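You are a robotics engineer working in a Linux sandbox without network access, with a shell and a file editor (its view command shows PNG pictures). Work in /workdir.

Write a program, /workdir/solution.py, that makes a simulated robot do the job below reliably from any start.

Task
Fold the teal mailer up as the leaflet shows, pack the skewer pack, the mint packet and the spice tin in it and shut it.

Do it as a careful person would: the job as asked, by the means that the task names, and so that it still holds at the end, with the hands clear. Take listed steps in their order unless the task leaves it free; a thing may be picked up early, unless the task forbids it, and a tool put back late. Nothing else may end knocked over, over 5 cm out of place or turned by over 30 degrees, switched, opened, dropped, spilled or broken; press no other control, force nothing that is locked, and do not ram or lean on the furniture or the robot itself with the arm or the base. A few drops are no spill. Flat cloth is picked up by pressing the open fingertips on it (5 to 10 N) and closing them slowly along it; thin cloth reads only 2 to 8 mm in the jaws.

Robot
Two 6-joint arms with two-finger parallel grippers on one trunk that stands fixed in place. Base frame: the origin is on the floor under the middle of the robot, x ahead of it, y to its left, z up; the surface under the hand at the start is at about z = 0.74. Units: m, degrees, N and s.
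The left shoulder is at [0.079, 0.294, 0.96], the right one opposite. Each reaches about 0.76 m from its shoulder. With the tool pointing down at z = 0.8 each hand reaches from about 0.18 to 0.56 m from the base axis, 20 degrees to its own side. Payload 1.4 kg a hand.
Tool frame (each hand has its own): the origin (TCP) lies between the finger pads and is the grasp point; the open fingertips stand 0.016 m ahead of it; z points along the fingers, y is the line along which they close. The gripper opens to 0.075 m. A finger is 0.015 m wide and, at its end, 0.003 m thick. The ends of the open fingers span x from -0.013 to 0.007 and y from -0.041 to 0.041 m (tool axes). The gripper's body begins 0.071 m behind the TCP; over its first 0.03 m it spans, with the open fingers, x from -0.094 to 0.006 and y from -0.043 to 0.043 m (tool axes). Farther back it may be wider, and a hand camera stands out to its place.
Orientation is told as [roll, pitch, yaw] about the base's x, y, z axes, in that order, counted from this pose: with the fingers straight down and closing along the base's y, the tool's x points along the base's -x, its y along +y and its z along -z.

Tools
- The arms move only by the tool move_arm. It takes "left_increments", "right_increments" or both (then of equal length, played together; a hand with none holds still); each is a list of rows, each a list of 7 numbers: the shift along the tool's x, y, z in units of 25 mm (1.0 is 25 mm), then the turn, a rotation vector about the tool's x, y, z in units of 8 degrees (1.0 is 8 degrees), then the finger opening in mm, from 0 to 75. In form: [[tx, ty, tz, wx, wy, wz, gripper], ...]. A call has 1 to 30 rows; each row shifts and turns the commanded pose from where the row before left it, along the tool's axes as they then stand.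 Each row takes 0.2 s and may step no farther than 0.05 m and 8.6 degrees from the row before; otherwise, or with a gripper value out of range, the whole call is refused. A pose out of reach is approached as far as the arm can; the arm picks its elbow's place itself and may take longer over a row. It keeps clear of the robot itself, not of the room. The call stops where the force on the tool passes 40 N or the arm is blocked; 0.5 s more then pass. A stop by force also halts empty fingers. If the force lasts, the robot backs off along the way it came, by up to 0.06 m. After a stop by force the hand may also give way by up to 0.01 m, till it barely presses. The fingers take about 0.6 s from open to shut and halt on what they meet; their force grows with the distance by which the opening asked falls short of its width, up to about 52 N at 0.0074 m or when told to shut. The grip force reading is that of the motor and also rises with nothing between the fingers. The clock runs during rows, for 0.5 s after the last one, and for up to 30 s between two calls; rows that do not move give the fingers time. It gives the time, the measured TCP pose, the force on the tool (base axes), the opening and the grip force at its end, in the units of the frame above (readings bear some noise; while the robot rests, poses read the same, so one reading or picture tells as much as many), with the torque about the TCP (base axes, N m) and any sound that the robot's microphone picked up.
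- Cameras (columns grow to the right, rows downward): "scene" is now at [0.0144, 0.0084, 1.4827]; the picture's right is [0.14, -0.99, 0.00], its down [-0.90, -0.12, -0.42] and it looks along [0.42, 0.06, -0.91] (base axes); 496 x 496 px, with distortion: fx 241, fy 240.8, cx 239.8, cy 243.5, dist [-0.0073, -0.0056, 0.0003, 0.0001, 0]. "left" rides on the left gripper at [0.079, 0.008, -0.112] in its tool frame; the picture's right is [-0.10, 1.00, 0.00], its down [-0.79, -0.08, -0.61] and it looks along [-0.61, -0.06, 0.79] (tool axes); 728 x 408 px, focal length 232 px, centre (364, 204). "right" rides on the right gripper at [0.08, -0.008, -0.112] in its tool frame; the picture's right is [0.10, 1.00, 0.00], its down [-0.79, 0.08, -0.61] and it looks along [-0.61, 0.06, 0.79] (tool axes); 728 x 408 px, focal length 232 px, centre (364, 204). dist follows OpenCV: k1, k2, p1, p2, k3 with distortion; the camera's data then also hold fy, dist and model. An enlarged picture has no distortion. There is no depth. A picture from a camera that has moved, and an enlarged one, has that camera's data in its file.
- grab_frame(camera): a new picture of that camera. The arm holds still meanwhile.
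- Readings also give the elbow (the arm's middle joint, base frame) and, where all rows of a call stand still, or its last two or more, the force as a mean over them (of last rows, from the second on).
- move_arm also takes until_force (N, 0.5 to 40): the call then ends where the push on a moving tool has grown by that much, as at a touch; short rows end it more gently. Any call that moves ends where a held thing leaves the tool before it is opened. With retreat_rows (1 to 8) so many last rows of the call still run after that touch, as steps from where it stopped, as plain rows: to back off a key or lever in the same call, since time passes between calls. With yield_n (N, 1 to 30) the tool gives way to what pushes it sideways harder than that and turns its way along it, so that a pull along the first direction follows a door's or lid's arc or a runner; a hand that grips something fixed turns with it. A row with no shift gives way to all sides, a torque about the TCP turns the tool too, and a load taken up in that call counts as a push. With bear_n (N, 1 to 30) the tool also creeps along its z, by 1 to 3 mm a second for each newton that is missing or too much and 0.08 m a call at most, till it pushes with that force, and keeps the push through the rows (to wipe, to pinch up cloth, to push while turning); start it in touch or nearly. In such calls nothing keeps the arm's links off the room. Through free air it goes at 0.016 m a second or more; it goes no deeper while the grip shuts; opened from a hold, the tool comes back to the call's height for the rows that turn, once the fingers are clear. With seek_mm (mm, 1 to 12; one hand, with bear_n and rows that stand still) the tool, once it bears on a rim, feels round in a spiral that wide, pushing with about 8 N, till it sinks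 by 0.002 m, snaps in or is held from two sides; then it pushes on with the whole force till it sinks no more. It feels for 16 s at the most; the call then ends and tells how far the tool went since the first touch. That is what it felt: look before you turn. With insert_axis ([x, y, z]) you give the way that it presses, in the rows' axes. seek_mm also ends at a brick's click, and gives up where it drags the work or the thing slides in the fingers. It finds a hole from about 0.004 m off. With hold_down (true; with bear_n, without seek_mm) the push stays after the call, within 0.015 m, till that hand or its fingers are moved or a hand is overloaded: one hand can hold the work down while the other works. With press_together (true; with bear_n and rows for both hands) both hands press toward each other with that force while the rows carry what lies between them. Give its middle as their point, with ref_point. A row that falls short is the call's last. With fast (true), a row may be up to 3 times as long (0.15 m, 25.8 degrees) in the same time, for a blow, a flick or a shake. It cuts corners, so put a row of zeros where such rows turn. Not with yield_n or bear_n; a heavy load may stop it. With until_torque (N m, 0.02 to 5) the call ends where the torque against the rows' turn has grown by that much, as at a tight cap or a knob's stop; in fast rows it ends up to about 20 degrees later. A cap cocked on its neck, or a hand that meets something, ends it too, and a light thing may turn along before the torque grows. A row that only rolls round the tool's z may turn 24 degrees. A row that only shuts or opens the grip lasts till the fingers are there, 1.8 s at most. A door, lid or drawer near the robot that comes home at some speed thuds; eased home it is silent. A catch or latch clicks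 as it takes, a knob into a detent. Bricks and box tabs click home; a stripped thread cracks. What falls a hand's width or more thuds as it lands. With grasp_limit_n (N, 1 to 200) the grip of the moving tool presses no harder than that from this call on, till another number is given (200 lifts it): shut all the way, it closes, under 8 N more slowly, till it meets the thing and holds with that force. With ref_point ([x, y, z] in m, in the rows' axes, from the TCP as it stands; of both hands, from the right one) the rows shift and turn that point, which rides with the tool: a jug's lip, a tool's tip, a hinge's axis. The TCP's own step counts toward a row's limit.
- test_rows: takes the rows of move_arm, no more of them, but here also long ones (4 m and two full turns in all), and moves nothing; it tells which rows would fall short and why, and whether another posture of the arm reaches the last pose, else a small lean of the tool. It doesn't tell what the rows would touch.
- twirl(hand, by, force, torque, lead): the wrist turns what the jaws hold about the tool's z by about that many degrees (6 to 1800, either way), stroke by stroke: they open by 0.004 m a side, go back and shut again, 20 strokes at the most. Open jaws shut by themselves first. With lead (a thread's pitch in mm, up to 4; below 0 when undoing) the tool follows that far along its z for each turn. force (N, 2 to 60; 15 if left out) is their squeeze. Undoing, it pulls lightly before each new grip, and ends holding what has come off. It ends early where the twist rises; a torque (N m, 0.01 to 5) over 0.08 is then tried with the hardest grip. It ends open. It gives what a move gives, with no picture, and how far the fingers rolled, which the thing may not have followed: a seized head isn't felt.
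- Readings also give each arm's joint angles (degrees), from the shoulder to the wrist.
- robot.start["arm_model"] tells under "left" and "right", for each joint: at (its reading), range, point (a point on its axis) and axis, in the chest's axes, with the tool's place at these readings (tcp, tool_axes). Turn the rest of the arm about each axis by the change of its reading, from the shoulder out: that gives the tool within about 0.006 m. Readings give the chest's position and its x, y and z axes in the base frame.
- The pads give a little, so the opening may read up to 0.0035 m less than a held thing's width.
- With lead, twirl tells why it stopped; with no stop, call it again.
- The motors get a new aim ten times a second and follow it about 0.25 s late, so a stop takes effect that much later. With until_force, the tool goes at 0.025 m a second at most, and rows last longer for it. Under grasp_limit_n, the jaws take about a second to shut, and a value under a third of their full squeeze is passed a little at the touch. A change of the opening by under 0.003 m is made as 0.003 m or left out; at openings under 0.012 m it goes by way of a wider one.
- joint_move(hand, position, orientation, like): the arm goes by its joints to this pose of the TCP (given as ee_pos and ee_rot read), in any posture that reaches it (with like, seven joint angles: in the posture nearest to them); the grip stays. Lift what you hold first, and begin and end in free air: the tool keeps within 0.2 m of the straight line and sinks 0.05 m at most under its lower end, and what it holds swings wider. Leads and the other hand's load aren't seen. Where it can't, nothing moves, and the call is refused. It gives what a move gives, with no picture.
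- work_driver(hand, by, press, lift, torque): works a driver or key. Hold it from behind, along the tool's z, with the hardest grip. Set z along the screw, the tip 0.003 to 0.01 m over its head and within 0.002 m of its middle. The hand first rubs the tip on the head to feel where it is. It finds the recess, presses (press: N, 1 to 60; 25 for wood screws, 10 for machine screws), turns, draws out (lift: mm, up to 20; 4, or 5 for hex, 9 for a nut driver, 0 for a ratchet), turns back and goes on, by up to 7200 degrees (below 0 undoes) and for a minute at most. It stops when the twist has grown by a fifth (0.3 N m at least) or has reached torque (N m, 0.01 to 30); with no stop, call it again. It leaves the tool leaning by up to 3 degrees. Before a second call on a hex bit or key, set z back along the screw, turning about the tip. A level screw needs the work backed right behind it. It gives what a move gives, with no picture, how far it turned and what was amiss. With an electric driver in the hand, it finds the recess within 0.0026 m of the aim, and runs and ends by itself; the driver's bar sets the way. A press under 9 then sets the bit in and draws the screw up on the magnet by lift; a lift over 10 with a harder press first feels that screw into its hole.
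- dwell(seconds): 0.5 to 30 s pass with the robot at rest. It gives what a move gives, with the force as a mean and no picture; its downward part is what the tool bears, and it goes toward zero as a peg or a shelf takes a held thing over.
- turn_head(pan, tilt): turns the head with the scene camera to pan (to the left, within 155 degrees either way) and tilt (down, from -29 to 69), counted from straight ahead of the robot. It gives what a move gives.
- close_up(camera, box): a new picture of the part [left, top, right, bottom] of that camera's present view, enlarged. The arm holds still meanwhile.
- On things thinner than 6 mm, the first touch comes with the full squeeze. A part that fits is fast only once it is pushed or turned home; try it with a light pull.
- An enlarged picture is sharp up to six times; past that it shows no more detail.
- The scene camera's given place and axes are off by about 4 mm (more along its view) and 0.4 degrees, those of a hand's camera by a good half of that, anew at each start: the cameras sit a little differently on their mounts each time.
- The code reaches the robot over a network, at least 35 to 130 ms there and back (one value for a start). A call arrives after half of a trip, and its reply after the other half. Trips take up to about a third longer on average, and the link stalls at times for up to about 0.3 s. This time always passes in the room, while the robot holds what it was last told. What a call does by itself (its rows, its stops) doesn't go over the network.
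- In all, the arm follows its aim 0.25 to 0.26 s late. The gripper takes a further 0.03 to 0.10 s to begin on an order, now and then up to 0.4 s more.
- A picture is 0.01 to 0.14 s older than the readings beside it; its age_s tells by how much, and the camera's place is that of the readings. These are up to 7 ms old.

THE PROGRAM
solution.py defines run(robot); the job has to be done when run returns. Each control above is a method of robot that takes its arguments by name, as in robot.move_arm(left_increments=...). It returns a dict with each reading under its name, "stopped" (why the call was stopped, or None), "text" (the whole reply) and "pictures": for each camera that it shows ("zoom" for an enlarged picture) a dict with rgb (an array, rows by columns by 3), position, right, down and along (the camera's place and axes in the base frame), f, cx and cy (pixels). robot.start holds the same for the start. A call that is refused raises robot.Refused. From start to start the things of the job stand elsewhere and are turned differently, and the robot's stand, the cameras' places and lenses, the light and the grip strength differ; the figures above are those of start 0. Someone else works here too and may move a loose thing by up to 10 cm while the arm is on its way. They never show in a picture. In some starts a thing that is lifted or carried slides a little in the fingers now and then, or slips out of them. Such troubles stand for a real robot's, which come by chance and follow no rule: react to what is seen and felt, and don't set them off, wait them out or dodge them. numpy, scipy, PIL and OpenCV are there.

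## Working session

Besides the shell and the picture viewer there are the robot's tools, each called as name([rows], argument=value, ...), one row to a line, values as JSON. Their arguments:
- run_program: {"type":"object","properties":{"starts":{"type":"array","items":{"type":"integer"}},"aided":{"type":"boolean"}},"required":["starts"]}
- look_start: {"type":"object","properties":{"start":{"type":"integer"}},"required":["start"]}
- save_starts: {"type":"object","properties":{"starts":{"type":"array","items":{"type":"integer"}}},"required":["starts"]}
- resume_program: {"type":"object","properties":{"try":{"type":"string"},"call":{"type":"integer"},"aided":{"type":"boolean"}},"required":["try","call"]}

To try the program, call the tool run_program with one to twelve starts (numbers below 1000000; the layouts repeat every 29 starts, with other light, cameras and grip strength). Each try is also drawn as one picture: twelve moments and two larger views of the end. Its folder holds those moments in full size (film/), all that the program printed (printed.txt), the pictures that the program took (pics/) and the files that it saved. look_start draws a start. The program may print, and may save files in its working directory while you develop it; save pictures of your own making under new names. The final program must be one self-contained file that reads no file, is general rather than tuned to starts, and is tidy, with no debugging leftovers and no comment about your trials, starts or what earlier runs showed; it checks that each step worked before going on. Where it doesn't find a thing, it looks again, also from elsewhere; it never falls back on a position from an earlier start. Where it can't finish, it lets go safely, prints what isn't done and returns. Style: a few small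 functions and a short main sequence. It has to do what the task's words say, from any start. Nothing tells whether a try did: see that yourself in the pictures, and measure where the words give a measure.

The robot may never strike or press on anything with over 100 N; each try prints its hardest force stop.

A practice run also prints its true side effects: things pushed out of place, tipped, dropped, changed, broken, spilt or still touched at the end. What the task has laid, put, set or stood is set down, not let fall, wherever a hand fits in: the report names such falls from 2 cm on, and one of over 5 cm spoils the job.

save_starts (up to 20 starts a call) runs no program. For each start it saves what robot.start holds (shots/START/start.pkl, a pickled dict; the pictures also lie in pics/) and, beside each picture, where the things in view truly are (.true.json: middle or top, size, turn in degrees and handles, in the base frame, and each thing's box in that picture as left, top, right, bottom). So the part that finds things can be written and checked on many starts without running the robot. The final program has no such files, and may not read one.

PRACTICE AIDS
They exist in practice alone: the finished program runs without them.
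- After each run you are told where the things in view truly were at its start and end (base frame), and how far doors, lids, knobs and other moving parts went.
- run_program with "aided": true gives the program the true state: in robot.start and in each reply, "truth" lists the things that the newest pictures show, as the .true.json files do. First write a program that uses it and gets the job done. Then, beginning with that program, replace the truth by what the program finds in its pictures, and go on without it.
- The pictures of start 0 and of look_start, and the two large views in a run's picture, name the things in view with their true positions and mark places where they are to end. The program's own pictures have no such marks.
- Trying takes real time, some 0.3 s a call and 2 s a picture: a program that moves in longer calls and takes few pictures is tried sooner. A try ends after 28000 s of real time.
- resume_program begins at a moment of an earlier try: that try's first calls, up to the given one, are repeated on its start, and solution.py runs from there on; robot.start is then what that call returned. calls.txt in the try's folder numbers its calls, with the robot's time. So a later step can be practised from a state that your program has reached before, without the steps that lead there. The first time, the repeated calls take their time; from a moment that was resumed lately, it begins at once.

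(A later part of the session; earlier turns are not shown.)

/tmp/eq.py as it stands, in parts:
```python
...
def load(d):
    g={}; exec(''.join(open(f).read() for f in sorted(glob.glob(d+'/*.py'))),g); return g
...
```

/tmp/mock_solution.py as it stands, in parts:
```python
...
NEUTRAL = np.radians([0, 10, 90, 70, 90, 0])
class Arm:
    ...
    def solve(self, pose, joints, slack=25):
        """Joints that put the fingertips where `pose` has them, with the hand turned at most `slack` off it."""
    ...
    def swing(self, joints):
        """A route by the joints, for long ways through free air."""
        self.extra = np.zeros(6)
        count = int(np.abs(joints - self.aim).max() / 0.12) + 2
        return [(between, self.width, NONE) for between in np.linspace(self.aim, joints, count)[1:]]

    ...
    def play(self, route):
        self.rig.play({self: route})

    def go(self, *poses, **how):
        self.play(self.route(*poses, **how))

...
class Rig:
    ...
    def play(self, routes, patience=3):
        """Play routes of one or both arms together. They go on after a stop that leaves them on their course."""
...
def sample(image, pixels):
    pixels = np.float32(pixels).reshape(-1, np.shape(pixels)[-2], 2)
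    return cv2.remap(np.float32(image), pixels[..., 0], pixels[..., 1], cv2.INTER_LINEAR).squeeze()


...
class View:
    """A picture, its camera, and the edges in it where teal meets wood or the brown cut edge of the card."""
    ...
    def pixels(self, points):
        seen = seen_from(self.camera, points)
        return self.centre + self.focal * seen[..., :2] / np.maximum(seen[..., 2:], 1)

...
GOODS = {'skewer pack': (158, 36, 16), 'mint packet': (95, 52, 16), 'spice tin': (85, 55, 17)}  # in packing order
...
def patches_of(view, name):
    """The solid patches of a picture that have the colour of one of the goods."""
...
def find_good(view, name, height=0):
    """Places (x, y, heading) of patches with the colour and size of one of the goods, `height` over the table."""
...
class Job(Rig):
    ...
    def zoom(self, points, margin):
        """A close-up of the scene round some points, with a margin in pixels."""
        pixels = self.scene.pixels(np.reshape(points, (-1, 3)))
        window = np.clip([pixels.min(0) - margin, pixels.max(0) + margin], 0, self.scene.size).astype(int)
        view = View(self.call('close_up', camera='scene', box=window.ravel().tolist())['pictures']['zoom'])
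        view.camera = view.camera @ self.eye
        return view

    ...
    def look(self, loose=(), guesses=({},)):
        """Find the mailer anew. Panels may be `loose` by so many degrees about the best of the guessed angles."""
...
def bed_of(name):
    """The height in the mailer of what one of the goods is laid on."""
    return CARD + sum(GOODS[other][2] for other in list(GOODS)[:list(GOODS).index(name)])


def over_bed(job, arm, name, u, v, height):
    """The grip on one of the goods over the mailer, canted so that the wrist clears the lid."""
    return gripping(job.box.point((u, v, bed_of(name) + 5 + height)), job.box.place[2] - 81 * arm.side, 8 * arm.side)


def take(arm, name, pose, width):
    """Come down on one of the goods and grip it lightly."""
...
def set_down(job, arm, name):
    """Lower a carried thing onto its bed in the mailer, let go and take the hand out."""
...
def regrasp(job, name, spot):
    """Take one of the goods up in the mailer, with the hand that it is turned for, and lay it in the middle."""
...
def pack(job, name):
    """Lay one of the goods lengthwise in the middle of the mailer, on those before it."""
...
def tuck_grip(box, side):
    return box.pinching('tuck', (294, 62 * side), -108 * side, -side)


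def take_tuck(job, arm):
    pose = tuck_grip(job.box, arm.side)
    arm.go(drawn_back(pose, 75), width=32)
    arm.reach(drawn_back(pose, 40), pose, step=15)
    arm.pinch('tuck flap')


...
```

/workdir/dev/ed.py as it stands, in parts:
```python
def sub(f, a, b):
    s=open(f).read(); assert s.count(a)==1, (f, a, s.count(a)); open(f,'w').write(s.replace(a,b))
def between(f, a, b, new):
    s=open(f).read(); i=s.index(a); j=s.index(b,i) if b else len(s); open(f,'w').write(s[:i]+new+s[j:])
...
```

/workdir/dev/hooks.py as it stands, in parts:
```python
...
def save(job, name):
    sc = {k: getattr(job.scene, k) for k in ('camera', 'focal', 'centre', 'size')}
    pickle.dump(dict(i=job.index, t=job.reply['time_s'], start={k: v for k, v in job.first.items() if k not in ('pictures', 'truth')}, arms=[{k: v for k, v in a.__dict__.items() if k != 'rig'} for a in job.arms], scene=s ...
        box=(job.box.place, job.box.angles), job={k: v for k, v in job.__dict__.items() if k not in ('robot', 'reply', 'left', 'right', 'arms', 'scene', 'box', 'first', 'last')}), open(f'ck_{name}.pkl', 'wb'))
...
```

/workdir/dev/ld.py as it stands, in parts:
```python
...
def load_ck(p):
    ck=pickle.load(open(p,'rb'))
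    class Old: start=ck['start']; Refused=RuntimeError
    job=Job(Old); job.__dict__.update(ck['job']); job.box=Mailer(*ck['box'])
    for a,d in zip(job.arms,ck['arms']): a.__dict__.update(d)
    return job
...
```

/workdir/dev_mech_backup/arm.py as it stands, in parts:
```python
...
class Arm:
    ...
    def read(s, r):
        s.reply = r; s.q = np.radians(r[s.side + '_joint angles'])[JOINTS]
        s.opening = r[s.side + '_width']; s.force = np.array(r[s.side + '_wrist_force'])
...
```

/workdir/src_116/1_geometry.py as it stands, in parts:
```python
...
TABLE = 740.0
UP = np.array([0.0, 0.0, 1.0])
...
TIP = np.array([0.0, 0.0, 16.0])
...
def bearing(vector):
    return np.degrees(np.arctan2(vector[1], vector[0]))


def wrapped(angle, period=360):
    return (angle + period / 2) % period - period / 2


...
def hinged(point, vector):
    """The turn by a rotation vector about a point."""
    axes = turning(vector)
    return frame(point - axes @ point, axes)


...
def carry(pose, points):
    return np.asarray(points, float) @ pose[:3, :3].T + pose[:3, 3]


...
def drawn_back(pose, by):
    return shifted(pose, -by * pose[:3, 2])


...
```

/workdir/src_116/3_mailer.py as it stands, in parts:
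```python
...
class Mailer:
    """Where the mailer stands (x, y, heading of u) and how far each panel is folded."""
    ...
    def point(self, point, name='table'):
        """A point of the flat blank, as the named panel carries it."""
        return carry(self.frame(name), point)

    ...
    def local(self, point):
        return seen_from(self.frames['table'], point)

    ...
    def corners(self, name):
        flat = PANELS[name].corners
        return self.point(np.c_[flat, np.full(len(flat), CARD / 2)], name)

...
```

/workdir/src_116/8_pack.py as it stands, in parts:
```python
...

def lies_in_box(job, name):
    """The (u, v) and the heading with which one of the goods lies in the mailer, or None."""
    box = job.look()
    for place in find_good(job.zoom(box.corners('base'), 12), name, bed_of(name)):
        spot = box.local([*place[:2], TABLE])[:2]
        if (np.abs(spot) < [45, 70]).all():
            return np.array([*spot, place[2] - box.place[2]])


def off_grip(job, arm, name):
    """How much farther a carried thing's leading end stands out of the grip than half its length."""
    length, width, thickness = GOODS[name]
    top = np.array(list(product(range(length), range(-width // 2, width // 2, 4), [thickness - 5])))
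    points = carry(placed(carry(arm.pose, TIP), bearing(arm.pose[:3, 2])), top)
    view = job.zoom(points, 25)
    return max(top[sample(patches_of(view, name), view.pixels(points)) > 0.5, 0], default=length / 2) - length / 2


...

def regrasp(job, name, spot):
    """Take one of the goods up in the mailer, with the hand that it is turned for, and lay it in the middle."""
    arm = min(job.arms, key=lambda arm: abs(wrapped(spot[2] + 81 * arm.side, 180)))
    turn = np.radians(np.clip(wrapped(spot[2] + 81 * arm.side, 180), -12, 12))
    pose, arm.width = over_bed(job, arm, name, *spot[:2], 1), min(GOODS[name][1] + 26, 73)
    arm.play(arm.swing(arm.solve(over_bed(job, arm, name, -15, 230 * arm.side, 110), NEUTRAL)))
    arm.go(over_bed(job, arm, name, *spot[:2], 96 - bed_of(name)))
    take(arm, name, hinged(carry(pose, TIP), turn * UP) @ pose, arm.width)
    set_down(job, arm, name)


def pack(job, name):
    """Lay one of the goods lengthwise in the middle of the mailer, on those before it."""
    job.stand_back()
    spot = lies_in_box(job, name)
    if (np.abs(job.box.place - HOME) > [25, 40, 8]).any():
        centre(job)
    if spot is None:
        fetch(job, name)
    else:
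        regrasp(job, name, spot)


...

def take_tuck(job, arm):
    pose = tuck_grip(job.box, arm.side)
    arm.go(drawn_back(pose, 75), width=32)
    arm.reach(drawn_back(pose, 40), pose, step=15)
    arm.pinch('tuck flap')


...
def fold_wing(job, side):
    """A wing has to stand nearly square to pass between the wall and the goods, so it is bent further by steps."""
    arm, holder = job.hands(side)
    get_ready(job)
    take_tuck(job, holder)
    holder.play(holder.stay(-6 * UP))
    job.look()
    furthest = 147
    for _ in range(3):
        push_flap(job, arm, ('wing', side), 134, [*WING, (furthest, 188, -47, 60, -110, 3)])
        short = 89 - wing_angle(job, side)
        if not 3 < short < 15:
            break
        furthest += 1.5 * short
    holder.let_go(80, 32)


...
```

```bash
cd /workdir; awk '$1>=664 && $1<=770 {printf "%s:%s%s ", $1,$2,($4=="move_arm"?"":"("$4")")}' runs/116_start249/calls.txt; echo; head -3 runs/116_start249/calls.txt; sed -n '/STEP 14/,$p' runs/117_start249/log.txt | head -14 | cut -c1-130; python3 - <<'E'
from PIL import Image
fs=[674,682,709,727,754,888]
im=Image.new('RGB',(1536,1024))
for i,n in enumerate(fs): im.paste(Image.open(f'/workdir/runs/116_start249/pics/{n}_zoom.png').resize((512,512)),(i%3*512,i//3*512))
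im.save('/tmp/m.png')
E
```

```text
664:969.2 665:970.3 666:973.2 667:976.4 668:977.9 669:978.7 670:979.4 671:981.6 672:981.6(close_up) 673:985.3 674:987.1 675:987.9 676:988.6 677:989.4 678:990.1 679:990.8 680:991.6 681:992.3 682:993.9 683:994.8 684:996.6 685:997.6 686:998.7 687:999.7 688:1000.6 689:1001.6 690:1002.5 691:1003.5 692:1004.4 693:1006.0 694:1006.9 695:1008.3 696:1009.2 697:1015.0 698:1015.0(close_up) 699:1017.0 700:1018.2 701:1019.1 702:1020.3 703:1021.2 704:1022.2 705:1023.5 706:1024.5 707:1025.6 708:1026.6 709:1027.8 710:1030.5 711:1033.7 712:1035.3 713:1036.2 714:1036.9 715:1039.1 716:1039.1(close_up) 717:1042.8 718:1044.6 719:1045.4 720:1046.1 721:1046.9 722:1047.6 723:1048.4 724:1049.1 725:1049.9 726:1051.4 727:1052.4 728:1053.9 729:1054.9 730:1056.0 731:1057.0 732:1057.9 733:1058.9 734:1059.8 735:1060.8 736:1061.7 737:1063.5 738:1064.5 739:1065.8 740:1066.8 741:1072.6 742:1072.7(close_up) 743:1074.7 744:1075.9 745:1076.8 746:1078.0 747:1078.9 748:1079.9 749:1081.2 750:1082.2 751:1083.3 752:1084.3 753:1085.4 754:1088.3 755:1091.8 756:1093.3 757:1094.1 758:1096.2 759:1096.3(close_up) 760:1100.0 761:1101.8 762:1102.5 763:1103.3 764:1104.0 765:1104.8 766:1105.5 767:1106.3 768:1107.0 769:1108.6 770:1109.5 
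1 1.1 s turn_head
2 5.0 s move_arm
3 5.1 s grab_frame
904 STEP 14 fold the tuck flap
  908 stand_by:877<get_ready:1155 L p-44,217,136 e-4,2,-4 w0 F-6,-1,0 R p-49,-216,133 e-9,-1,-7 w0 F-6,1,0 |
  911 hold_down:1639<fold_tuck:1662 L p-31,158,149 e-2,2,-3 w40 F-1,0,3 |
  912 reach:267<press:288 L p-30,97,91 e-1,1,-1 w40 F1,1,3 |
  913 reach:275<press:288 L p-27,96,93 e2,0,1 w40 F6,2,-5 |
  914 reach:275<press:288 L p-31,96,92 e-2,0,0 w40 F0,1,3 |
  916 press:290<hold_down:1640 L p-31,97,75 e-2,1,-3 w40 F-2,1,14 |
916 LOOK fold_tuck:1663 [429.9  -3.   -0. ] d-3,-5,0 front=91 back=89 lFE=90 lBE=90 lW=12 lO=89 lT=90 lI=90 rFE=90 rBE=90 rO=89 rT
  920 take_tuck:1654<fold_tuck:1668 R p75,-135,255 e8,-1,-2 w32 F-9,2,-2 |
  922 reach:267<take_tuck:1655 R p65,-61,233 e-2,1,0 w32 F11,-2,0 |
  922 reach:275<take_tuck:1655 R p67,-62,233 e0,0,-1 w32 F12,-1,0 |
  924 pinch:301<take_tuck:1656 R p67,-61,233 e0,1,-1 w2 F10,-2,-1 | lid=-1
  925 follow:323<fold_tuck:1670 R p40,-63,228 e-9,-1,-2 w2 F6,0,3 | back=90 lid=5 tuck=16 miy=-1
  927 follow:323<fold_tuck:1670 R p47,-62,216 e0,0,-2 w2 F-1,-1,8 | back=88 lid=-3 tuck=52
```

```bash
cd /workdir; python3 - <<'E'
exec(open('dev/ed.py').read())
between(K,'def lies_in_box','def off_grip','''def propped(box, view, name):
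    """The spot of one of the goods that has fallen into the mailer with one end on a side wall, or None."""
    patch, bed = patches_of(view, name), bed_of(name)
    tops = np.array([*product(range(-60, 61, 3), (-96, 96), [80])])
    covered = tops[sample(patch, view.pixels(box.point(tops))) > 0.5]
    points = box.local(view.spots(np.argwhere(patch)[:, ::-1], bed + 14))
    points = points[(np.abs(points[:, :2]) < [60, 90]).all(1)]
    if len(covered) > 6 and len(points):
        far = np.abs(points[:, 1] - covered[:, 1].mean())
        low = points[far > far.max() - 16].mean(0) - 4 * UP
        way = covered.mean(0) - low
        u, v, height = low + (GOODS[name][0] / 2 - 6) * way / np.linalg.norm(way)
        return np.array([u, v, height - bed - 8, bearing(way)])


def lies_in_box(job, name):
    """The spot of one of the goods in the mailer: u, v, height over its bed and heading; or None."""
    box = job.look()
    view = job.zoom(box.corners('base'), 12)
    flat = [np.array([*box.local([x, y, TABLE])[:2], 0, heading - box.place[2]])
            for x, y, heading in find_good(view, name, bed_of(name))]
    spots = [spot for spot in (propped(box, view, name), *flat) if spot is not None]
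    return next((spot for spot in spots if (np.abs(spot[:2]) < [45, 75]).all()), None)


''')
between(K,'def regrasp','def pack(','''def regrasp(job, name, spot):
    """Take one of the goods up in the mailer, with the hand that it is turned for, and lay it in the middle."""
    u, v, height, heading = spot
    arm = min(job.arms, key=lambda arm: abs(wrapped(heading + 81 * arm.side, 180)))
    turn = np.radians(np.clip(wrapped(heading + 81 * arm.side, 180), -12, 12))
    pose, arm.width = over_bed(job, arm, name, u, v, height + 1), min(GOODS[name][1] + 26, 73)
    arm.play(arm.swing(arm.solve(over_bed(job, arm, name, -15, 230 * arm.side, 110 + height), NEUTRAL)))
    arm.go(over_bed(job, arm, name, u, v, 96 + height - bed_of(name)))
    take(arm, name, hinged(carry(pose, TIP), turn * UP) @ pose, arm.width)
    arm.go(over_bed(job, arm, name, 0, 0, height + 10), step=8)
    set_down(job, arm, name)


''')
sub(K,'''def take_tuck(job, arm):
    pose = tuck_grip(job.box, arm.side)
    arm.go(drawn_back(pose, 75), width=32)
''','''def take_tuck(job, arm, width):
    pose = tuck_grip(job.box, arm.side)
    arm.go(drawn_back(pose, 75), width=width)
''')
sub(K,"    take_tuck(job, arm)\n","    take_tuck(job, arm, 64)\n")
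sub(K,"    take_tuck(job, holder)\n","    take_tuck(job, holder, 34 + 8 * job.tries)\n")
E
cat > /tmp/d.py <<'E'
exec(open('/workdir/dev/ld.py').read())
import json
from PIL import Image
job=load_ck('runs/117_start238/ck_11.pkl')
def V(f):
    v=View({**json.load(open(f[:-4]+'.json')),'rgb':np.array(Image.open(f).convert('RGB'))}); v.camera=v.camera@job.eye; return v
P='runs/116_start238/pics/%03d_zoom.png'
fs=sorted(glob.glob('runs/116_start238/pics/7[4-9]*zoom.png')); print([f[-12:-9] for f in fs])
for a,b in ((795,796),(809,810),(841,842),(855,856),(891,None),(920,921)):
    if not b: v=V(P%a); job.close_view=job.overview=lambda:v; job.look(); continue
    v,w=V(P%a),V(P%b); job.close_view=job.overview=lambda:v; job.zoom=lambda *k:w
    s=lies_in_box(job,'skewer pack'); print(a,job.box.place,s,propped(job.box,w,'skewer pack'))
print('true at end',Mailer([453-0,8,6]).local([457,-27,789]),'heading',96-6)
E
python3 /tmp/d.py; sed -n '/^def bearing/,/^$/p' src/1_geometry.py; grep -n "wing" src/3_mailer.py
```

```text
['740', '759', '760', '774', '775', '776', '795', '796']
795 [447.   -5.6   9.7] [ -6.8 -51.2  40.8 -88.9] [ -6.8 -51.2  40.8 -88.9]
809 [447.1  -5.6   9.8] [ -6.9 -51.1  40.8 -88.9] [ -6.9 -51.1  40.8 -88.9]
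841 [447.2  -5.6   9.8] [ -7.  -51.1  40.8 -88.7] [ -7.  -51.1  40.8 -88.7]
855 [447.2  -5.6   9.8] [ -7.  -51.1  40.8 -88.8] [ -7.  -51.1  40.8 -88.8]
920 [439.2   8.5   5.4] [  7.2 -34.4  36.3 -88.3] [  7.2 -34.4  36.3 -88.3]
true at end [  0.3 -35.2  49. ] heading 90
def bearing(vector):
    return np.degrees(np.arctan2(vector[1], vector[0]))

44:    wing = [(135, 91.5), (138, 103), (142, 112), (149, 122), (160, 135), (175, 146.5), (187, 153.5), (224, 153.5),
50:                ('wing', 'lid', wing),
```

```bash
cd /workdir && cat src/8_pack.py && cat m.sh c.sh
```

```text
# ---------------------------------------------------------------- packing and shutting

def gripping(point, heading, cant=0):
    """The pose that holds a flat thing by its long sides, canted about its length."""
    point = np.asarray(point, float)
    return hinged(point, np.radians(cant) * level(heading)) @ tool(point, *leaning(heading, 20, 0))


def bed_of(name):
    """The height in the mailer of what one of the goods is laid on."""
    return CARD + sum(GOODS[other][2] for other in list(GOODS)[:list(GOODS).index(name)])


def over_bed(job, arm, name, u, v, height):
    """The grip on one of the goods over the mailer, canted so that the wrist clears the lid."""
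    return gripping(job.box.point((u, v, bed_of(name) + 5 + height)), job.box.place[2] - 81 * arm.side, 8 * arm.side)


def take(arm, name, pose, width):
    """Come down on one of the goods and grip it lightly."""
    arm.reach(shifted(pose, 22 * UP), width=width)
    arm.reach(pose, step=6)
    arm.grip(0, 20)
    arm.fetched = pose
    expect(abs(arm.opening - GOODS[name][1]) < 5, f'the fingers missed the {name}')


def set_down(job, arm, name):
    """Lower a carried thing onto its bed in the mailer, let go and take the hand out."""
    above, v = 96 - bed_of(name), -3.5 * arm.side  # a thing comes to lie a little toward the arm
    arm.reach(over_bed(job, arm, name, 0, v, 10), step=10)
    expect(abs(arm.opening - GOODS[name][1]) < 5, f'the {name} has slipped')
    arm.go(over_bed(job, arm, name, 0, v, -1), push=-UP, step=3)
    arm.fetched = None
    arm.grip(GOODS[name][1] + 9)
    arm.go(over_bed(job, arm, name, 0, v, above), over_bed(job, arm, name, -15, 230 * arm.side, above + 20), step=25)
    job.stand_back()


def propped(box, view, name):
    """The spot of one of the goods that has fallen into the mailer with one end on a side wall, or None."""
    patch, bed = patches_of(view, name), bed_of(name)
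    tops = np.array([*product(range(-60, 61, 3), (-96, 96), [80])])
    covered = tops[sample(patch, view.pixels(box.point(tops))) > 0.5]
    points = box.local(view.spots(np.argwhere(patch)[:, ::-1], bed + 14))
    points = points[(np.abs(points[:, :2]) < [60, 90]).all(1)]
    if len(covered) > 6 and len(points):
        far = np.abs(points[:, 1] - covered[:, 1].mean())
        low = points[far > far.max() - 16].mean(0) - 4 * UP
        way = covered.mean(0) - low
        u, v, height = low + (GOODS[name][0] / 2 - 6) * way / np.linalg.norm(way)
        return np.array([u, v, height - bed - 8, bearing(way)])


def lies_in_box(job, name):
    """The spot of one of the goods in the mailer: u, v, height over its bed and heading; or None."""
    box = job.look()
    view = job.zoom(box.corners('base'), 12)
    flat = [np.array([*box.local([x, y, TABLE])[:2], 0, heading - box.place[2]])
            for x, y, heading in find_good(view, name, bed_of(name))]
    spots = [spot for spot in (propped(box, view, name), *flat) if spot is not None]
    return next((spot for spot in spots if (np.abs(spot[:2]) < [45, 75]).all()), None)


def off_grip(job, arm, name):
    """How much farther a carried thing's leading end stands out of the grip than half its length."""
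    length, width, thickness = GOODS[name]
    top = np.array(list(product(range(length), range(-width // 2, width // 2, 4), [thickness - 5])))
    points = carry(placed(carry(arm.pose, TIP), bearing(arm.pose[:3, 2])), top)
    view = job.zoom(points, 25)
    return max(top[sample(patches_of(view, name), view.pixels(points)) > 0.5, 0], default=length / 2) - length / 2


def fetch(job, name):
    """Carry one of the goods low over the table, then over a side wall into the mailer."""
    arm = park(job, name, stencil([job.box.point([(-150, -180, 0), (-150, 180, 0), (150, 180, 0), (150, -180, 0)])]))
    place, above = job.goods[name], 96 - bed_of(name)
    natural = outward(arm, place)[1] - 15 * arm.side
    start = np.array([*place[:2], TABLE + 5, natural + wrapped(place[2] - natural, 180)])
    end = np.array([*job.box.point((-15, 225 * arm.side, 42)), job.box.place[2] - 81 * arm.side])
    pick, arm.width = gripping(start[:3], start[3]), 75
    arm.play(arm.swing(arm.solve(shifted(pick, 80 * UP), NEUTRAL)))
    take(arm, name, pick, 75)
    arm.go(*(gripping(row[:3], row[3]) for row in np.linspace(start + [0, 0, 34, 0], end, 4)), step=25, turn=6)
    expect(abs(arm.opening - GOODS[name][1]) < 5 and abs(off_grip(job, arm, name)) < 14, f'the {name} has slipped')
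    job.look()
    way = [over_bed(job, arm, name, u, v * arm.side, above) for u, v in ((-15, 205), (-8, 60), (0, 0))]
    arm.go(*way, step=25, turn=6)
    set_down(job, arm, name)


def regrasp(job, name, spot):
    """Take one of the goods up in the mailer, with the hand that it is turned for, and lay it in the middle."""
    u, v, height, heading = spot
    arm = min(job.arms, key=lambda arm: abs(wrapped(heading + 81 * arm.side, 180)))
    turn = np.radians(np.clip(wrapped(heading + 81 * arm.side, 180), -12, 12))
    pose, arm.width = over_bed(job, arm, name, u, v, height + 1), min(GOODS[name][1] + 26, 73)
    arm.play(arm.swing(arm.solve(over_bed(job, arm, name, -15, 230 * arm.side, 110 + height), NEUTRAL)))
    arm.go(over_bed(job, arm, name, u, v, 96 + height - bed_of(name)))
    take(arm, name, hinged(carry(pose, TIP), turn * UP) @ pose, arm.width)
    arm.go(over_bed(job, arm, name, 0, 0, height + 10), step=8)
    set_down(job, arm, name)


def pack(job, name):
    """Lay one of the goods lengthwise in the middle of the mailer, on those before it."""
    job.stand_back()
    spot = lies_in_box(job, name)
    if (np.abs(job.box.place - HOME) > [25, 40, 8]).any():
        centre(job)
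    if spot is None:
        fetch(job, name)
    else:
        regrasp(job, name, spot)


def check_packed(job, name):
    spot = lies_in_box(job, name)
    expect(spot is not None, f'the {name} is not in the mailer')
    job.goods.pop(name, None)
    job.unpacked = [other for other in job.unpacked if other != name]
    leeway = 12, min(85 - GOODS[name][0] / 2, 20)  # the lid's wings have to pass its ends
    expect((np.abs(spot[:2]) < leeway).all(), f'the {name} does not lie in the middle')


def hold_down(job):
    """Bear on the top of the left wall with two fingertips, clear of the lid's way at first."""
    pose = job.box.hand((-29, 101, 73), (-90, 48, 180), TIP + [-7, 0, 0])
    job.left.go(shifted(drawn_back(pose, 80), 20 * UP), width=40)
    job.left.press(pose, 11)


def let_up(job):
    job.left.ease()
    job.left.go(*(shifted(job.left.goal, job.box.way(way)) for way in ([0, 8, 14], [0, 90, 75])), step=20)


def tuck_grip(box, side):
    return box.pinching('tuck', (294, 62 * side), -108 * side, -side)


def take_tuck(job, arm, width):
    pose = tuck_grip(job.box, arm.side)
    arm.go(drawn_back(pose, 75), width=width)
    arm.reach(drawn_back(pose, 40), pose, step=15)
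    arm.pinch('tuck flap')


def fold_tuck(job):
    """Pinch the tuck flap and bend it over, while the other hand holds the mailer down."""
    get_ready(job)
    hold_down(job)
    box, arm = job.look({'lid': 4, 'tuck': 4}), job.right

    def aim(tuck, lid, back, down):
        return tuck_grip(box.bent({'tuck': tuck, 'lid': lid}), arm.side), 0, box.way([back, 0, -down])

    take_tuck(job, arm, 64)
    start, over = box.angles['tuck'], (124, -20, 1, 5)
    arm.follow([(start, box.angles['lid'], 0, 0), (start + 30, 0, 1, 2), over], aim, [5, 3, 2, 2], burst=6)
    job.wait(6)
    arm.follow([over, (66, 1, 0, 0)], aim, 6)
    arm.let_go(80, 32)
    let_up(job)
    job.stand_by()


def check_tuck(job):
    box = job.guess({'tuck': 14, 'lid': 4}, [(70,), (40,), (10,)])
    expect(box.angles['tuck'] > 58, 'the tuck flap has not stayed bent')


WING = [(-10, 188, -80, 62, -90, 0), (15, 188, -77, 61, -92, 3), (90, 188, -68, 60, -100, 4),
        (130, 188, -55, 58, -110, 3)]


def wing_angle(job, side):
    return job.guess({('wing', side): 14, 'lid': 4}, [(90,), (50,), (10,)]).angles['wing', side]


def fold_wing(job, side):
    """A wing has to stand nearly square to pass between the wall and the goods, so it is bent further by steps."""
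    arm, holder = job.hands(side)
    get_ready(job)
    take_tuck(job, holder, 34 + 8 * job.tries)
    holder.play(holder.stay(-6 * UP))
    job.look()
    furthest = 147
    for _ in range(3):
        push_flap(job, arm, ('wing', side), 134, [*WING, (furthest, 188, -47, 60, -110, 3)])
        short = 89 - wing_angle(job, side)
        if not 3 < short < 15:
            break
        furthest += 1.5 * short
    holder.let_go(80, 32)


def check_wing(job, side):
    expect(wing_angle(job, side) > 83, 'a wing has not stayed in')


def track_front_wall(job):
    """A pull on the lid can drag the mailer along. The hand hides most of it, but the front wall shows how far."""
    view, box = job.close_view(), job.box.bent({'lid': 50, 'tuck': 132})
    fits = [fit_mailer(view, box.moved(box.place - [back, 0, 0]), {}) for back in (0, 8, 16)]
    likely = [fit for fit in fits if (np.abs(fit.place - box.place) < [26, 14, 6]).all()]
    job.box = max([box, *likely], key=partial(explained, view))


def lead_tuck_in(job, arm):
    """Squeeze the lid and its tuck flap to a wedge between the fingers, and lead it in behind the front wall."""
    def aim(lid, tuck, tilt, width, back, down):
        point = job.box.local(job.box.bent({'lid': lid, 'tuck': tuck}).point((294, -15, 0), 'tuck'))
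        return job.box.hand(point, (0, tilt, -90), finger(width / 2)), width, job.box.way([back, 0, -down])

    hold_down(job)
    lid, tuck = job.look().angles['lid'], job.box.angles['tuck']
    first, bent = (lid - 4, tuck - 4, max(10, 46 - lid), 60, 0, 0), (np.clip(lid, 16, 40), 124, 10, 54, 2, 3.5)
    wedge, above = (max(bent[0] + 2, 32), 126, 14, 35, 0.5, 2), (58, 121, 34, 36, 0, 2)
    start = aim(*first)[0]
    arm.go(shifted(start, job.box.way([-30, -150, 30])), shifted(start, job.box.way([-20, 0, 30])), width=60)
    arm.reach(start)
    arm.glide([first, (np.clip(lid, 10, 45), 102, 28, 60, 1, 3), bent], aim)
    arm.insist(2, 0.7)
    arm.glide([bent, (bent[0] + 2, 126, 10, 35, 0.5, 2), wedge], aim)
    let_up(job)
    arm.glide([wedge, (45, 126, 25, 35, 0, 2), above], aim)
    track_front_wall(job)
    arm.glide([above, (68, 114, 37, 39, 0, 2)], aim)
    arm.insist(1, 0.7)


def shut_lid(job):
    """Once the tuck flap is in, one finger presses the lid home while the other opens clear of the front wall."""
    get_ready(job)
    arm = job.right

    def on_lid(lid, width):
        point = job.box.local(job.box.bent({'lid': lid}).point((226, -8, 0), 'lid'))
        return job.box.hand(point, (0, 15, -90), finger(-width / 2))

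    if job.look().angles['lid'] < 66:
        lead_tuck_in(job, arm)
    else:
        arm.go(shifted(on_lid(60, 48), job.box.way([0, -150, 30])), on_lid(60, 48), width=48)
    for lid, width, force in ((76, 46, 2), (78, 60, 2), (80, 74, 3), (88, 74, 4), (90, 74, 8), (90, 74, 14)):
        arm.go(on_lid(lid, width), width=width, push=-force * UP, step=4)
    job.wait(10)
    arm.ease()
    arm.go(*(shifted(arm.goal, job.box.way(way)) for way in ([0, 0, 60], [-20, 0, 150], [-20, -150, 150])))


def lid_from_the_side(view, box):
    """The mailer with its lid at the angle that best fits the teal that shows above the right wall."""
    points = box.point(list(product(range(-45, 20, 8), [-92], range(72, 170, 2))))
    teal, eye = sample(view.teal, view.pixels(points)) > 0.5, view.camera[:3, 3]
    trials = [box.bent({'lid': angle}) for angle in range(92)]
    return max(trials, key=lambda trial: (np.isfinite(trial.first_hit(eye, points)) == teal).sum())


def check_lid(job):
    """From above, a lid ajar looks much like a shut one, so a hand's camera looks at it from the side."""
    job.stand_back()
    job.guess({'lid': 8, 'tuck': 8}, [(90, 88), (55, 70), (30, 85)])
    job.stand_by()
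    job.right.reach(job.box.hand((-20, -190, 80), (80, 57, 0)), width=75)
    job.box = lid_from_the_side(job.from_hand(job.right), job.box)
    job.stand_by()
    job.stand_back()
    box = job.guess({'tuck': 8, 'lid': 1}, [(90,), (65,)])
    expect(box.angles['lid'] > 86 and box.angles['tuck'] > 78, 'the lid is not shut')
#!/bin/bash
# [PLACE='[420,0,0]'] [ONLY=1] ./m.sh [start] : dry run of src on the mock
cd /workdir; cat src/*.py > /tmp/mock_solution.py; python3 dev/mock2.py "$@" 2>&1 | tail -${T:-40} | cut -c1-200
#!/bin/bash
# [CK=runs/X/ck_N.pkl] [STOP=n] ./c.sh [extra.py] : build solution.py with the dev hooks
cd /workdir; cat src/*.py dev/hooks.py "$@" > solution.py
[ -n "$STOP" ] && echo "STOP = $STOP" >> solution.py
if [ -n "$CK" ]; then python3 - <<P
import pickle,os,zlib,base64
raw=open('$CK','rb').read(); open('solution.py','a').write(f"CK = '{base64.b64encode(zlib.compress(raw)).decode()}'\n")
t=pickle.loads(raw)['t']; d=os.path.dirname('$CK')
L=[l.split() for l in open(d+'/calls.txt')]; print('RESUME',os.path.basename(d),[(l[0],l[3][:9]) for l in L if l[0].isdigit() and abs(float(l[1])-t)<0.06])
P
fi
python3 -m py_compile solution.py
```

```bash
cd /workdir && cat /tmp/d.py; ls runs | tail -40; ls runs/116_start249/pics | tail -12
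```

```text
exec(open('/workdir/dev/ld.py').read())
import json
from PIL import Image
job=load_ck('runs/117_start238/ck_11.pkl')
def V(f):
    v=View({**json.load(open(f[:-4]+'.json')),'rgb':np.array(Image.open(f).convert('RGB'))}); v.camera=v.camera@job.eye; return v
P='runs/116_start238/pics/%03d_zoom.png'
fs=sorted(glob.glob('runs/116_start238/pics/7[4-9]*zoom.png')); print([f[-12:-9] for f in fs])
for a,b in ((795,796),(809,810),(841,842),(855,856),(891,None),(920,921)):
    if not b: v=V(P%a); job.close_view=job.overview=lambda:v; job.look(); continue
    v,w=V(P%a),V(P%b); job.close_view=job.overview=lambda:v; job.zoom=lambda *k:w
    s=lies_in_box(job,'skewer pack'); print(a,job.box.place,s,propped(job.box,w,'skewer pack'))
print('true at end',Mailer([453-0,8,6]).local([457,-27,789]),'heading',96-6)
112_start161
113_start174
113_start175
113_start177
113_start178
113_start182
113_start183
113_start188
113_start190
113_start193
113_start194
113_start198
113_start199
114_start194
115_start194
115_start209
115_start211
115_start215
115_start216
115_start219
115_start220
115_start221
115_start224
115_start225
115_start226
115_start228
116_start234
116_start237
116_start238
116_start239
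116_start242
116_start243
116_start244
116_start245
116_start247
116_start249
116_start250
116_start252
117_start238
117_start249
772_zoom.json
772_zoom.png
799_zoom.json
799_zoom.png
816_zoom.json
816_zoom.png
843_zoom.json
843_zoom.png
861_zoom.json
861_zoom.png
888_zoom.json
888_zoom.png
```

```bash
cd /workdir && cat dev/ld.py dev/hooks.py; ls runs/117_start249 runs/111_start162 | head -70; head -5 runs/117_start249/calls.txt; grep -n "def patches_of" -A22 src/4_vision.py
```

```text
import pickle,glob,sys,time
for f in sorted(glob.glob('/workdir/src/*.py')): exec(open(f).read())
np.set_printoptions(precision=1,suppress=True,linewidth=200)
def load_ck(p):
    ck=pickle.load(open(p,'rb'))
    class Old: start=ck['start']; Refused=RuntimeError
    job=Job(Old); job.__dict__.update(ck['job']); job.box=Mailer(*ck['box'])
    for a,d in zip(job.arms,ck['arms']): a.__dict__.update(d)
    return job
exec(open('/workdir/dev/geo2.py').read())
def box_gap(box,parts,skip=()):
    best=(99,'','')
    for k,X in parts.items():
        if k in skip or k=='l1': continue
        for n,p in PANELS.items():
            Y=seen_from(box.frame(n),X); d=np.hypot(np.maximum((Y[:,:2]@p.sides[:,:2].T+p.sides[:,2]).max(1),0),np.maximum(abs(Y[:,2]-1.5)-1.5,0)).min()
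            if d<best[0]: best=(round(d),k,n)
    return best


# ---------------------------------------------------------------- DEV HOOKS
import pickle, sys, zlib, base64, time
CK = ''
np.set_printoptions(precision=1, suppress=True, linewidth=200)
NAMES = {'front wall': 'front', 'back wall': 'back', 'lid': 'lid', 'tuck flap': 'tuck'}
for _w, _s in (('left', 1), ('right', -1)):
    for _a, _b in (('front ear',) * 2, ('back ear',) * 2, ('outer wall', 'outer'), ('wall top', 'top'), ('inner wall', 'inner'), ('lid wing', 'wing')): NAMES[f'{_w} {_a}'] = (_b, _s)
def _short(n): return n if isinstance(n, str) else 'rl'[n[1] > 0] + ''.join(w[0] for w in n[0].split()).upper()
def log(*a):
    with open('log.txt', 'a') as f: print(*a, file=f)
SEEN = {}; TR = {}; JLOG = False
def _ints(v): return ','.join(str(round(a)) for a in v)
def _truth(r):
    T = {t['name'].replace('teal mailer ', ''): t for t in r.get('truth', [])}; now = {_short(n): T[k]['now'] for k, n in NAMES.items() if k in T}
    if 'teal mailer' in T: m = T['teal mailer']; now.update(x=m['centre'][0] * 1000, y=m['centre'][1] * 1000, yaw=wrapped(m['yaw'] + 90), base=m['tilt'])
    for k in GOODS:
        if k in T: now.update({k[:2] + c: 1000 * v for c, v in zip('xyz', T[k]['centre'])}); now[k[:2] + 'w'] = T[k]['yaw']; now[k[:2] + 't'] = T[k]['tilt']
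    TR.update(now); new = {k: round(v) for k, v in now.items() if abs(SEEN.get(k, 0) - round(v)) > 1}; SEEN.update(new)
    return ' '.join(f'{k}={v}' for k, v in new.items())
def _where():
    f = sys._getframe(2); out = []
    while f and f.f_code.co_name != 'carry_out':
        if f.f_code.co_name not in ('play', '_logplay', 'go', 'move', '<lambda>', '_carry', 'attempt', 'guess'): out.append(f'{f.f_code.co_name}:{f.f_lineno}')
        f = f.f_back
    return '<'.join(out[:2])
_move = Rig.move
def _logmove(g, control, **kw):
    r = _move(g, control, **kw); s = ''
    for a in g.arms:
        if a.name + '_increments' in kw and getattr(g, 'box', None):
            at = lambda P: g.box.local(carry(P, TIP))
            s += f" {a.name[0].upper()} p{_ints(at(a.pose))} e{_ints(at(a.pose) - at(a.goal))} w{a.opening:.0f} F{_ints(r[a.name + '_wrist_force'])}"
            if a.off(a.aim) > (12 if _where().startswith('reach') else 24) or JLOG: s += f" q{_ints(np.degrees(a.joints))} sent{_ints(np.degrees(a.sent))}"
    snd = f"SOUND {r['heard']}" if r.get('heard') else ''
    log(f"  {r['time_s']:.0f} {_where()}{s} | {_truth(r)} {snd} {'STOP ' + r['stopped'][:150] if r.get('stopped') else ''}".rstrip()); return r
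Rig.move = _logmove
_call = Rig.call
def _logcall(g, control, **kw):
    r = _call(g, control, **kw); g.last = r; return r
Rig.call = _logcall
_jlook = Job.look
def _loglook(job, *a, **k):
    prior = (job.box.place, job.box.angles)
    try: return _jlook(job, *a, **k)
    finally:
        t = _truth(job.last); b = job.box
        if 'truth' in job.last and any(prior[1].values()):
            p = job.last['pictures']['zoom']; pickle.dump(dict(pic={**p, 'rgb': cv2.imencode('.png', p['rgb'])[1]}, eye=job.eye, prior=prior, args=(a, k), true=dict(TR), got=(b.place, b.angles), where=_where()), open(f"look_{job.reply['time_s']:04.0f}.pkl", 'wb'))
        log(f"{job.reply['time_s']:.0f} LOOK {_where()} {b.place}" + (f" d{_ints(b.place - [TR['x'], TR['y'], TR['yaw']])} " if 'x' in TR else ' ') + ' '.join(f'{_short(n)}={v:.0f}' + (f'({TR[_short(n)]:.0f})' if abs(TR.get(_short(n), v) - v) > 2.5 else '') for n, v in b.angles.items() if abs(v) > 2.5 or abs(TR.get(_short(n), 0)) > 2.5), '|', t)
Job.look = _loglook
_jfind = Job.find
def _logfind(job, name):
    old = job.goods.get(name, np.zeros(3)); p = _jfind(job, name)
    if np.abs(old - p)[:2].max() > 3: log(f"{job.reply['time_s']:.0f} FOUND {name} {p}")
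    return p
Job.find = _logfind
_expect = expect
def expect(c, what):
    if not c: log('TROUBLE', what, _where())
    _expect(c, what)
def save(job, name):
    sc = {k: getattr(job.scene, k) for k in ('camera', 'focal', 'centre', 'size')}
    pickle.dump(dict(i=job.index, t=job.reply['time_s'], start={k: v for k, v in job.first.items() if k not in ('pictures', 'truth')}, arms=[{k: v for k, v in a.__dict__.items() if k != 'rig'} for a in job.arms], scene=sc,
        box=(job.box.place, job.box.angles), job={k: v for k, v in job.__dict__.items() if k not in ('robot', 'reply', 'left', 'right', 'arms', 'scene', 'box', 'first', 'last')}), open(f'ck_{name}.pkl', 'wb'))
_carry = carry_out; STOP = 99
def carry_out(job, step, check):
    i = [s[1] for s in STEPS].index(step)
    if i < FIRST: return True
    if i >= STOP: return False
    job.index = i
    if job.scene is not None: save(job, i)
    log(f"{job.reply['time_s']:.0f} STEP {i} {STEPS[i][0]}")
    ok = _carry(job, step, check)
    if i == 1: log('ERRORS', *[f'{np.degrees(a.errors[:6])} {a.errors[6:]}' for a in job.arms], 'edge', job.edge)
    return ok
_init = Job.__init__; FIRST = 0
def _resume(job, robot):
    global FIRST
    ck = pickle.loads(zlib.decompress(base64.b64decode(CK))) if CK else None
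    if not ck: _init(job, robot); job.first = robot.start; return
    class Old: start = ck['start']
    _init(job, Old); job.robot, job.reply, job.first, FIRST = robot, robot.start, ck['start'], ck['i']; job.__dict__.update(ck['job']); job.box = Mailer(*ck['box'])
    job.scene = View.__new__(View); job.scene.__dict__.update(ck['scene'])
    for a, d in zip(job.arms, ck['arms']): a.__dict__.update(d)
Job.__init__ = _resume
runs/111_start162:
calls.txt
ck_1.pkl
ck_10.pkl
ck_11.pkl
ck_12.pkl
ck_13.pkl
ck_14.pkl
ck_15.pkl
ck_16.pkl
ck_17.pkl
ck_2.pkl
ck_3.pkl
ck_4.pkl
ck_5.pkl
ck_6.pkl
ck_7.pkl
ck_8.pkl
ck_9.pkl
film
film.png
log.txt
look_0350.pkl
look_0368.pkl
look_0418.pkl
look_0434.pkl
look_0470.pkl
look_0486.pkl
look_0549.pkl
look_0563.pkl
look_0626.pkl
look_0656.pkl
look_0669.pkl
look_0750.pkl
look_0767.pkl
look_0841.pkl
look_0850.pkl
look_0874.pkl
look_0894.pkl
look_0895.pkl
look_0914.pkl
look_0932.pkl
look_0934.pkl
look_0952.pkl
look_0971.pkl
look_0983.pkl
look_1022.pkl
look_1037.pkl
look_1065.pkl
look_1093.pkl
look_1098.pkl
look_1119.pkl
look_1146.pkl
look_1151.pkl
look_1158.pkl
look_1168.pkl
look_1224.pkl
look_1241.pkl
pics
printed.txt
solution.py

runs/117_start249:
calls.txt
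ck_1.pkl
ck_10.pkl
ck_11.pkl
ck_12.pkl
ck_13.pkl
ck_14.pkl
1 1.1 s turn_head
2 5.0 s move_arm
3 5.1 s grab_frame
4 5.1 s close_up
5 5.5 s close_up
230:def patches_of(view, name):
231-    """The solid patches of a picture that have the colour of one of the goods."""
232-    mask = {'skewer pack': (view.yellowness > 0.6) & (view.redness > 0.1) & (view.redness < 0.43),
233-            'mint packet': (view.yellowness > 0.24) & (view.redness < 0.03),
234-            'spice tin': view.redness > 0.43}[name]
235-    disc = cv2.getStructuringElement(cv2.MORPH_ELLIPSE, (1 + 2 * int(view.focal / 110),) * 2)
236-    return opened(binary_fill_holes(closed(opened(mask, np.ones((3, 3))), 7)), disc)
237-
238-
239-def outline_of(name, place, margin=0):
240-    half = np.array(GOODS[name][:2]) / 2 + margin
241-    corners = [(*half * way, 0) for way in ((1, 1), (-1, 1), (-1, -1), (1, -1))]
242-    return carry(placed([*place[:2], 0], place[2]), corners)
243-
244-
245-def find_good(view, name, height=0):
246-    """Places (x, y, heading) of patches with the colour and size of one of the goods, `height` over the table."""
247-    length, width, thickness = GOODS[name]
248-    contours = cv2.findContours(patches_of(view, name), cv2.RETR_EXTERNAL, cv2.CHAIN_APPROX_NONE)[0]
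249-    for contour in sorted(contours, key=cv2.contourArea, reverse=True):
250-        spots = view.spots(contour[:, 0], height + thickness / 2)[:, :2]
251-        centre, sides, heading = cv2.minAreaRect(np.float32(spots))
252-        least = (25, 20) if spots[:, 0].min() < HIDDEN else (length - 11, width - 11)
```

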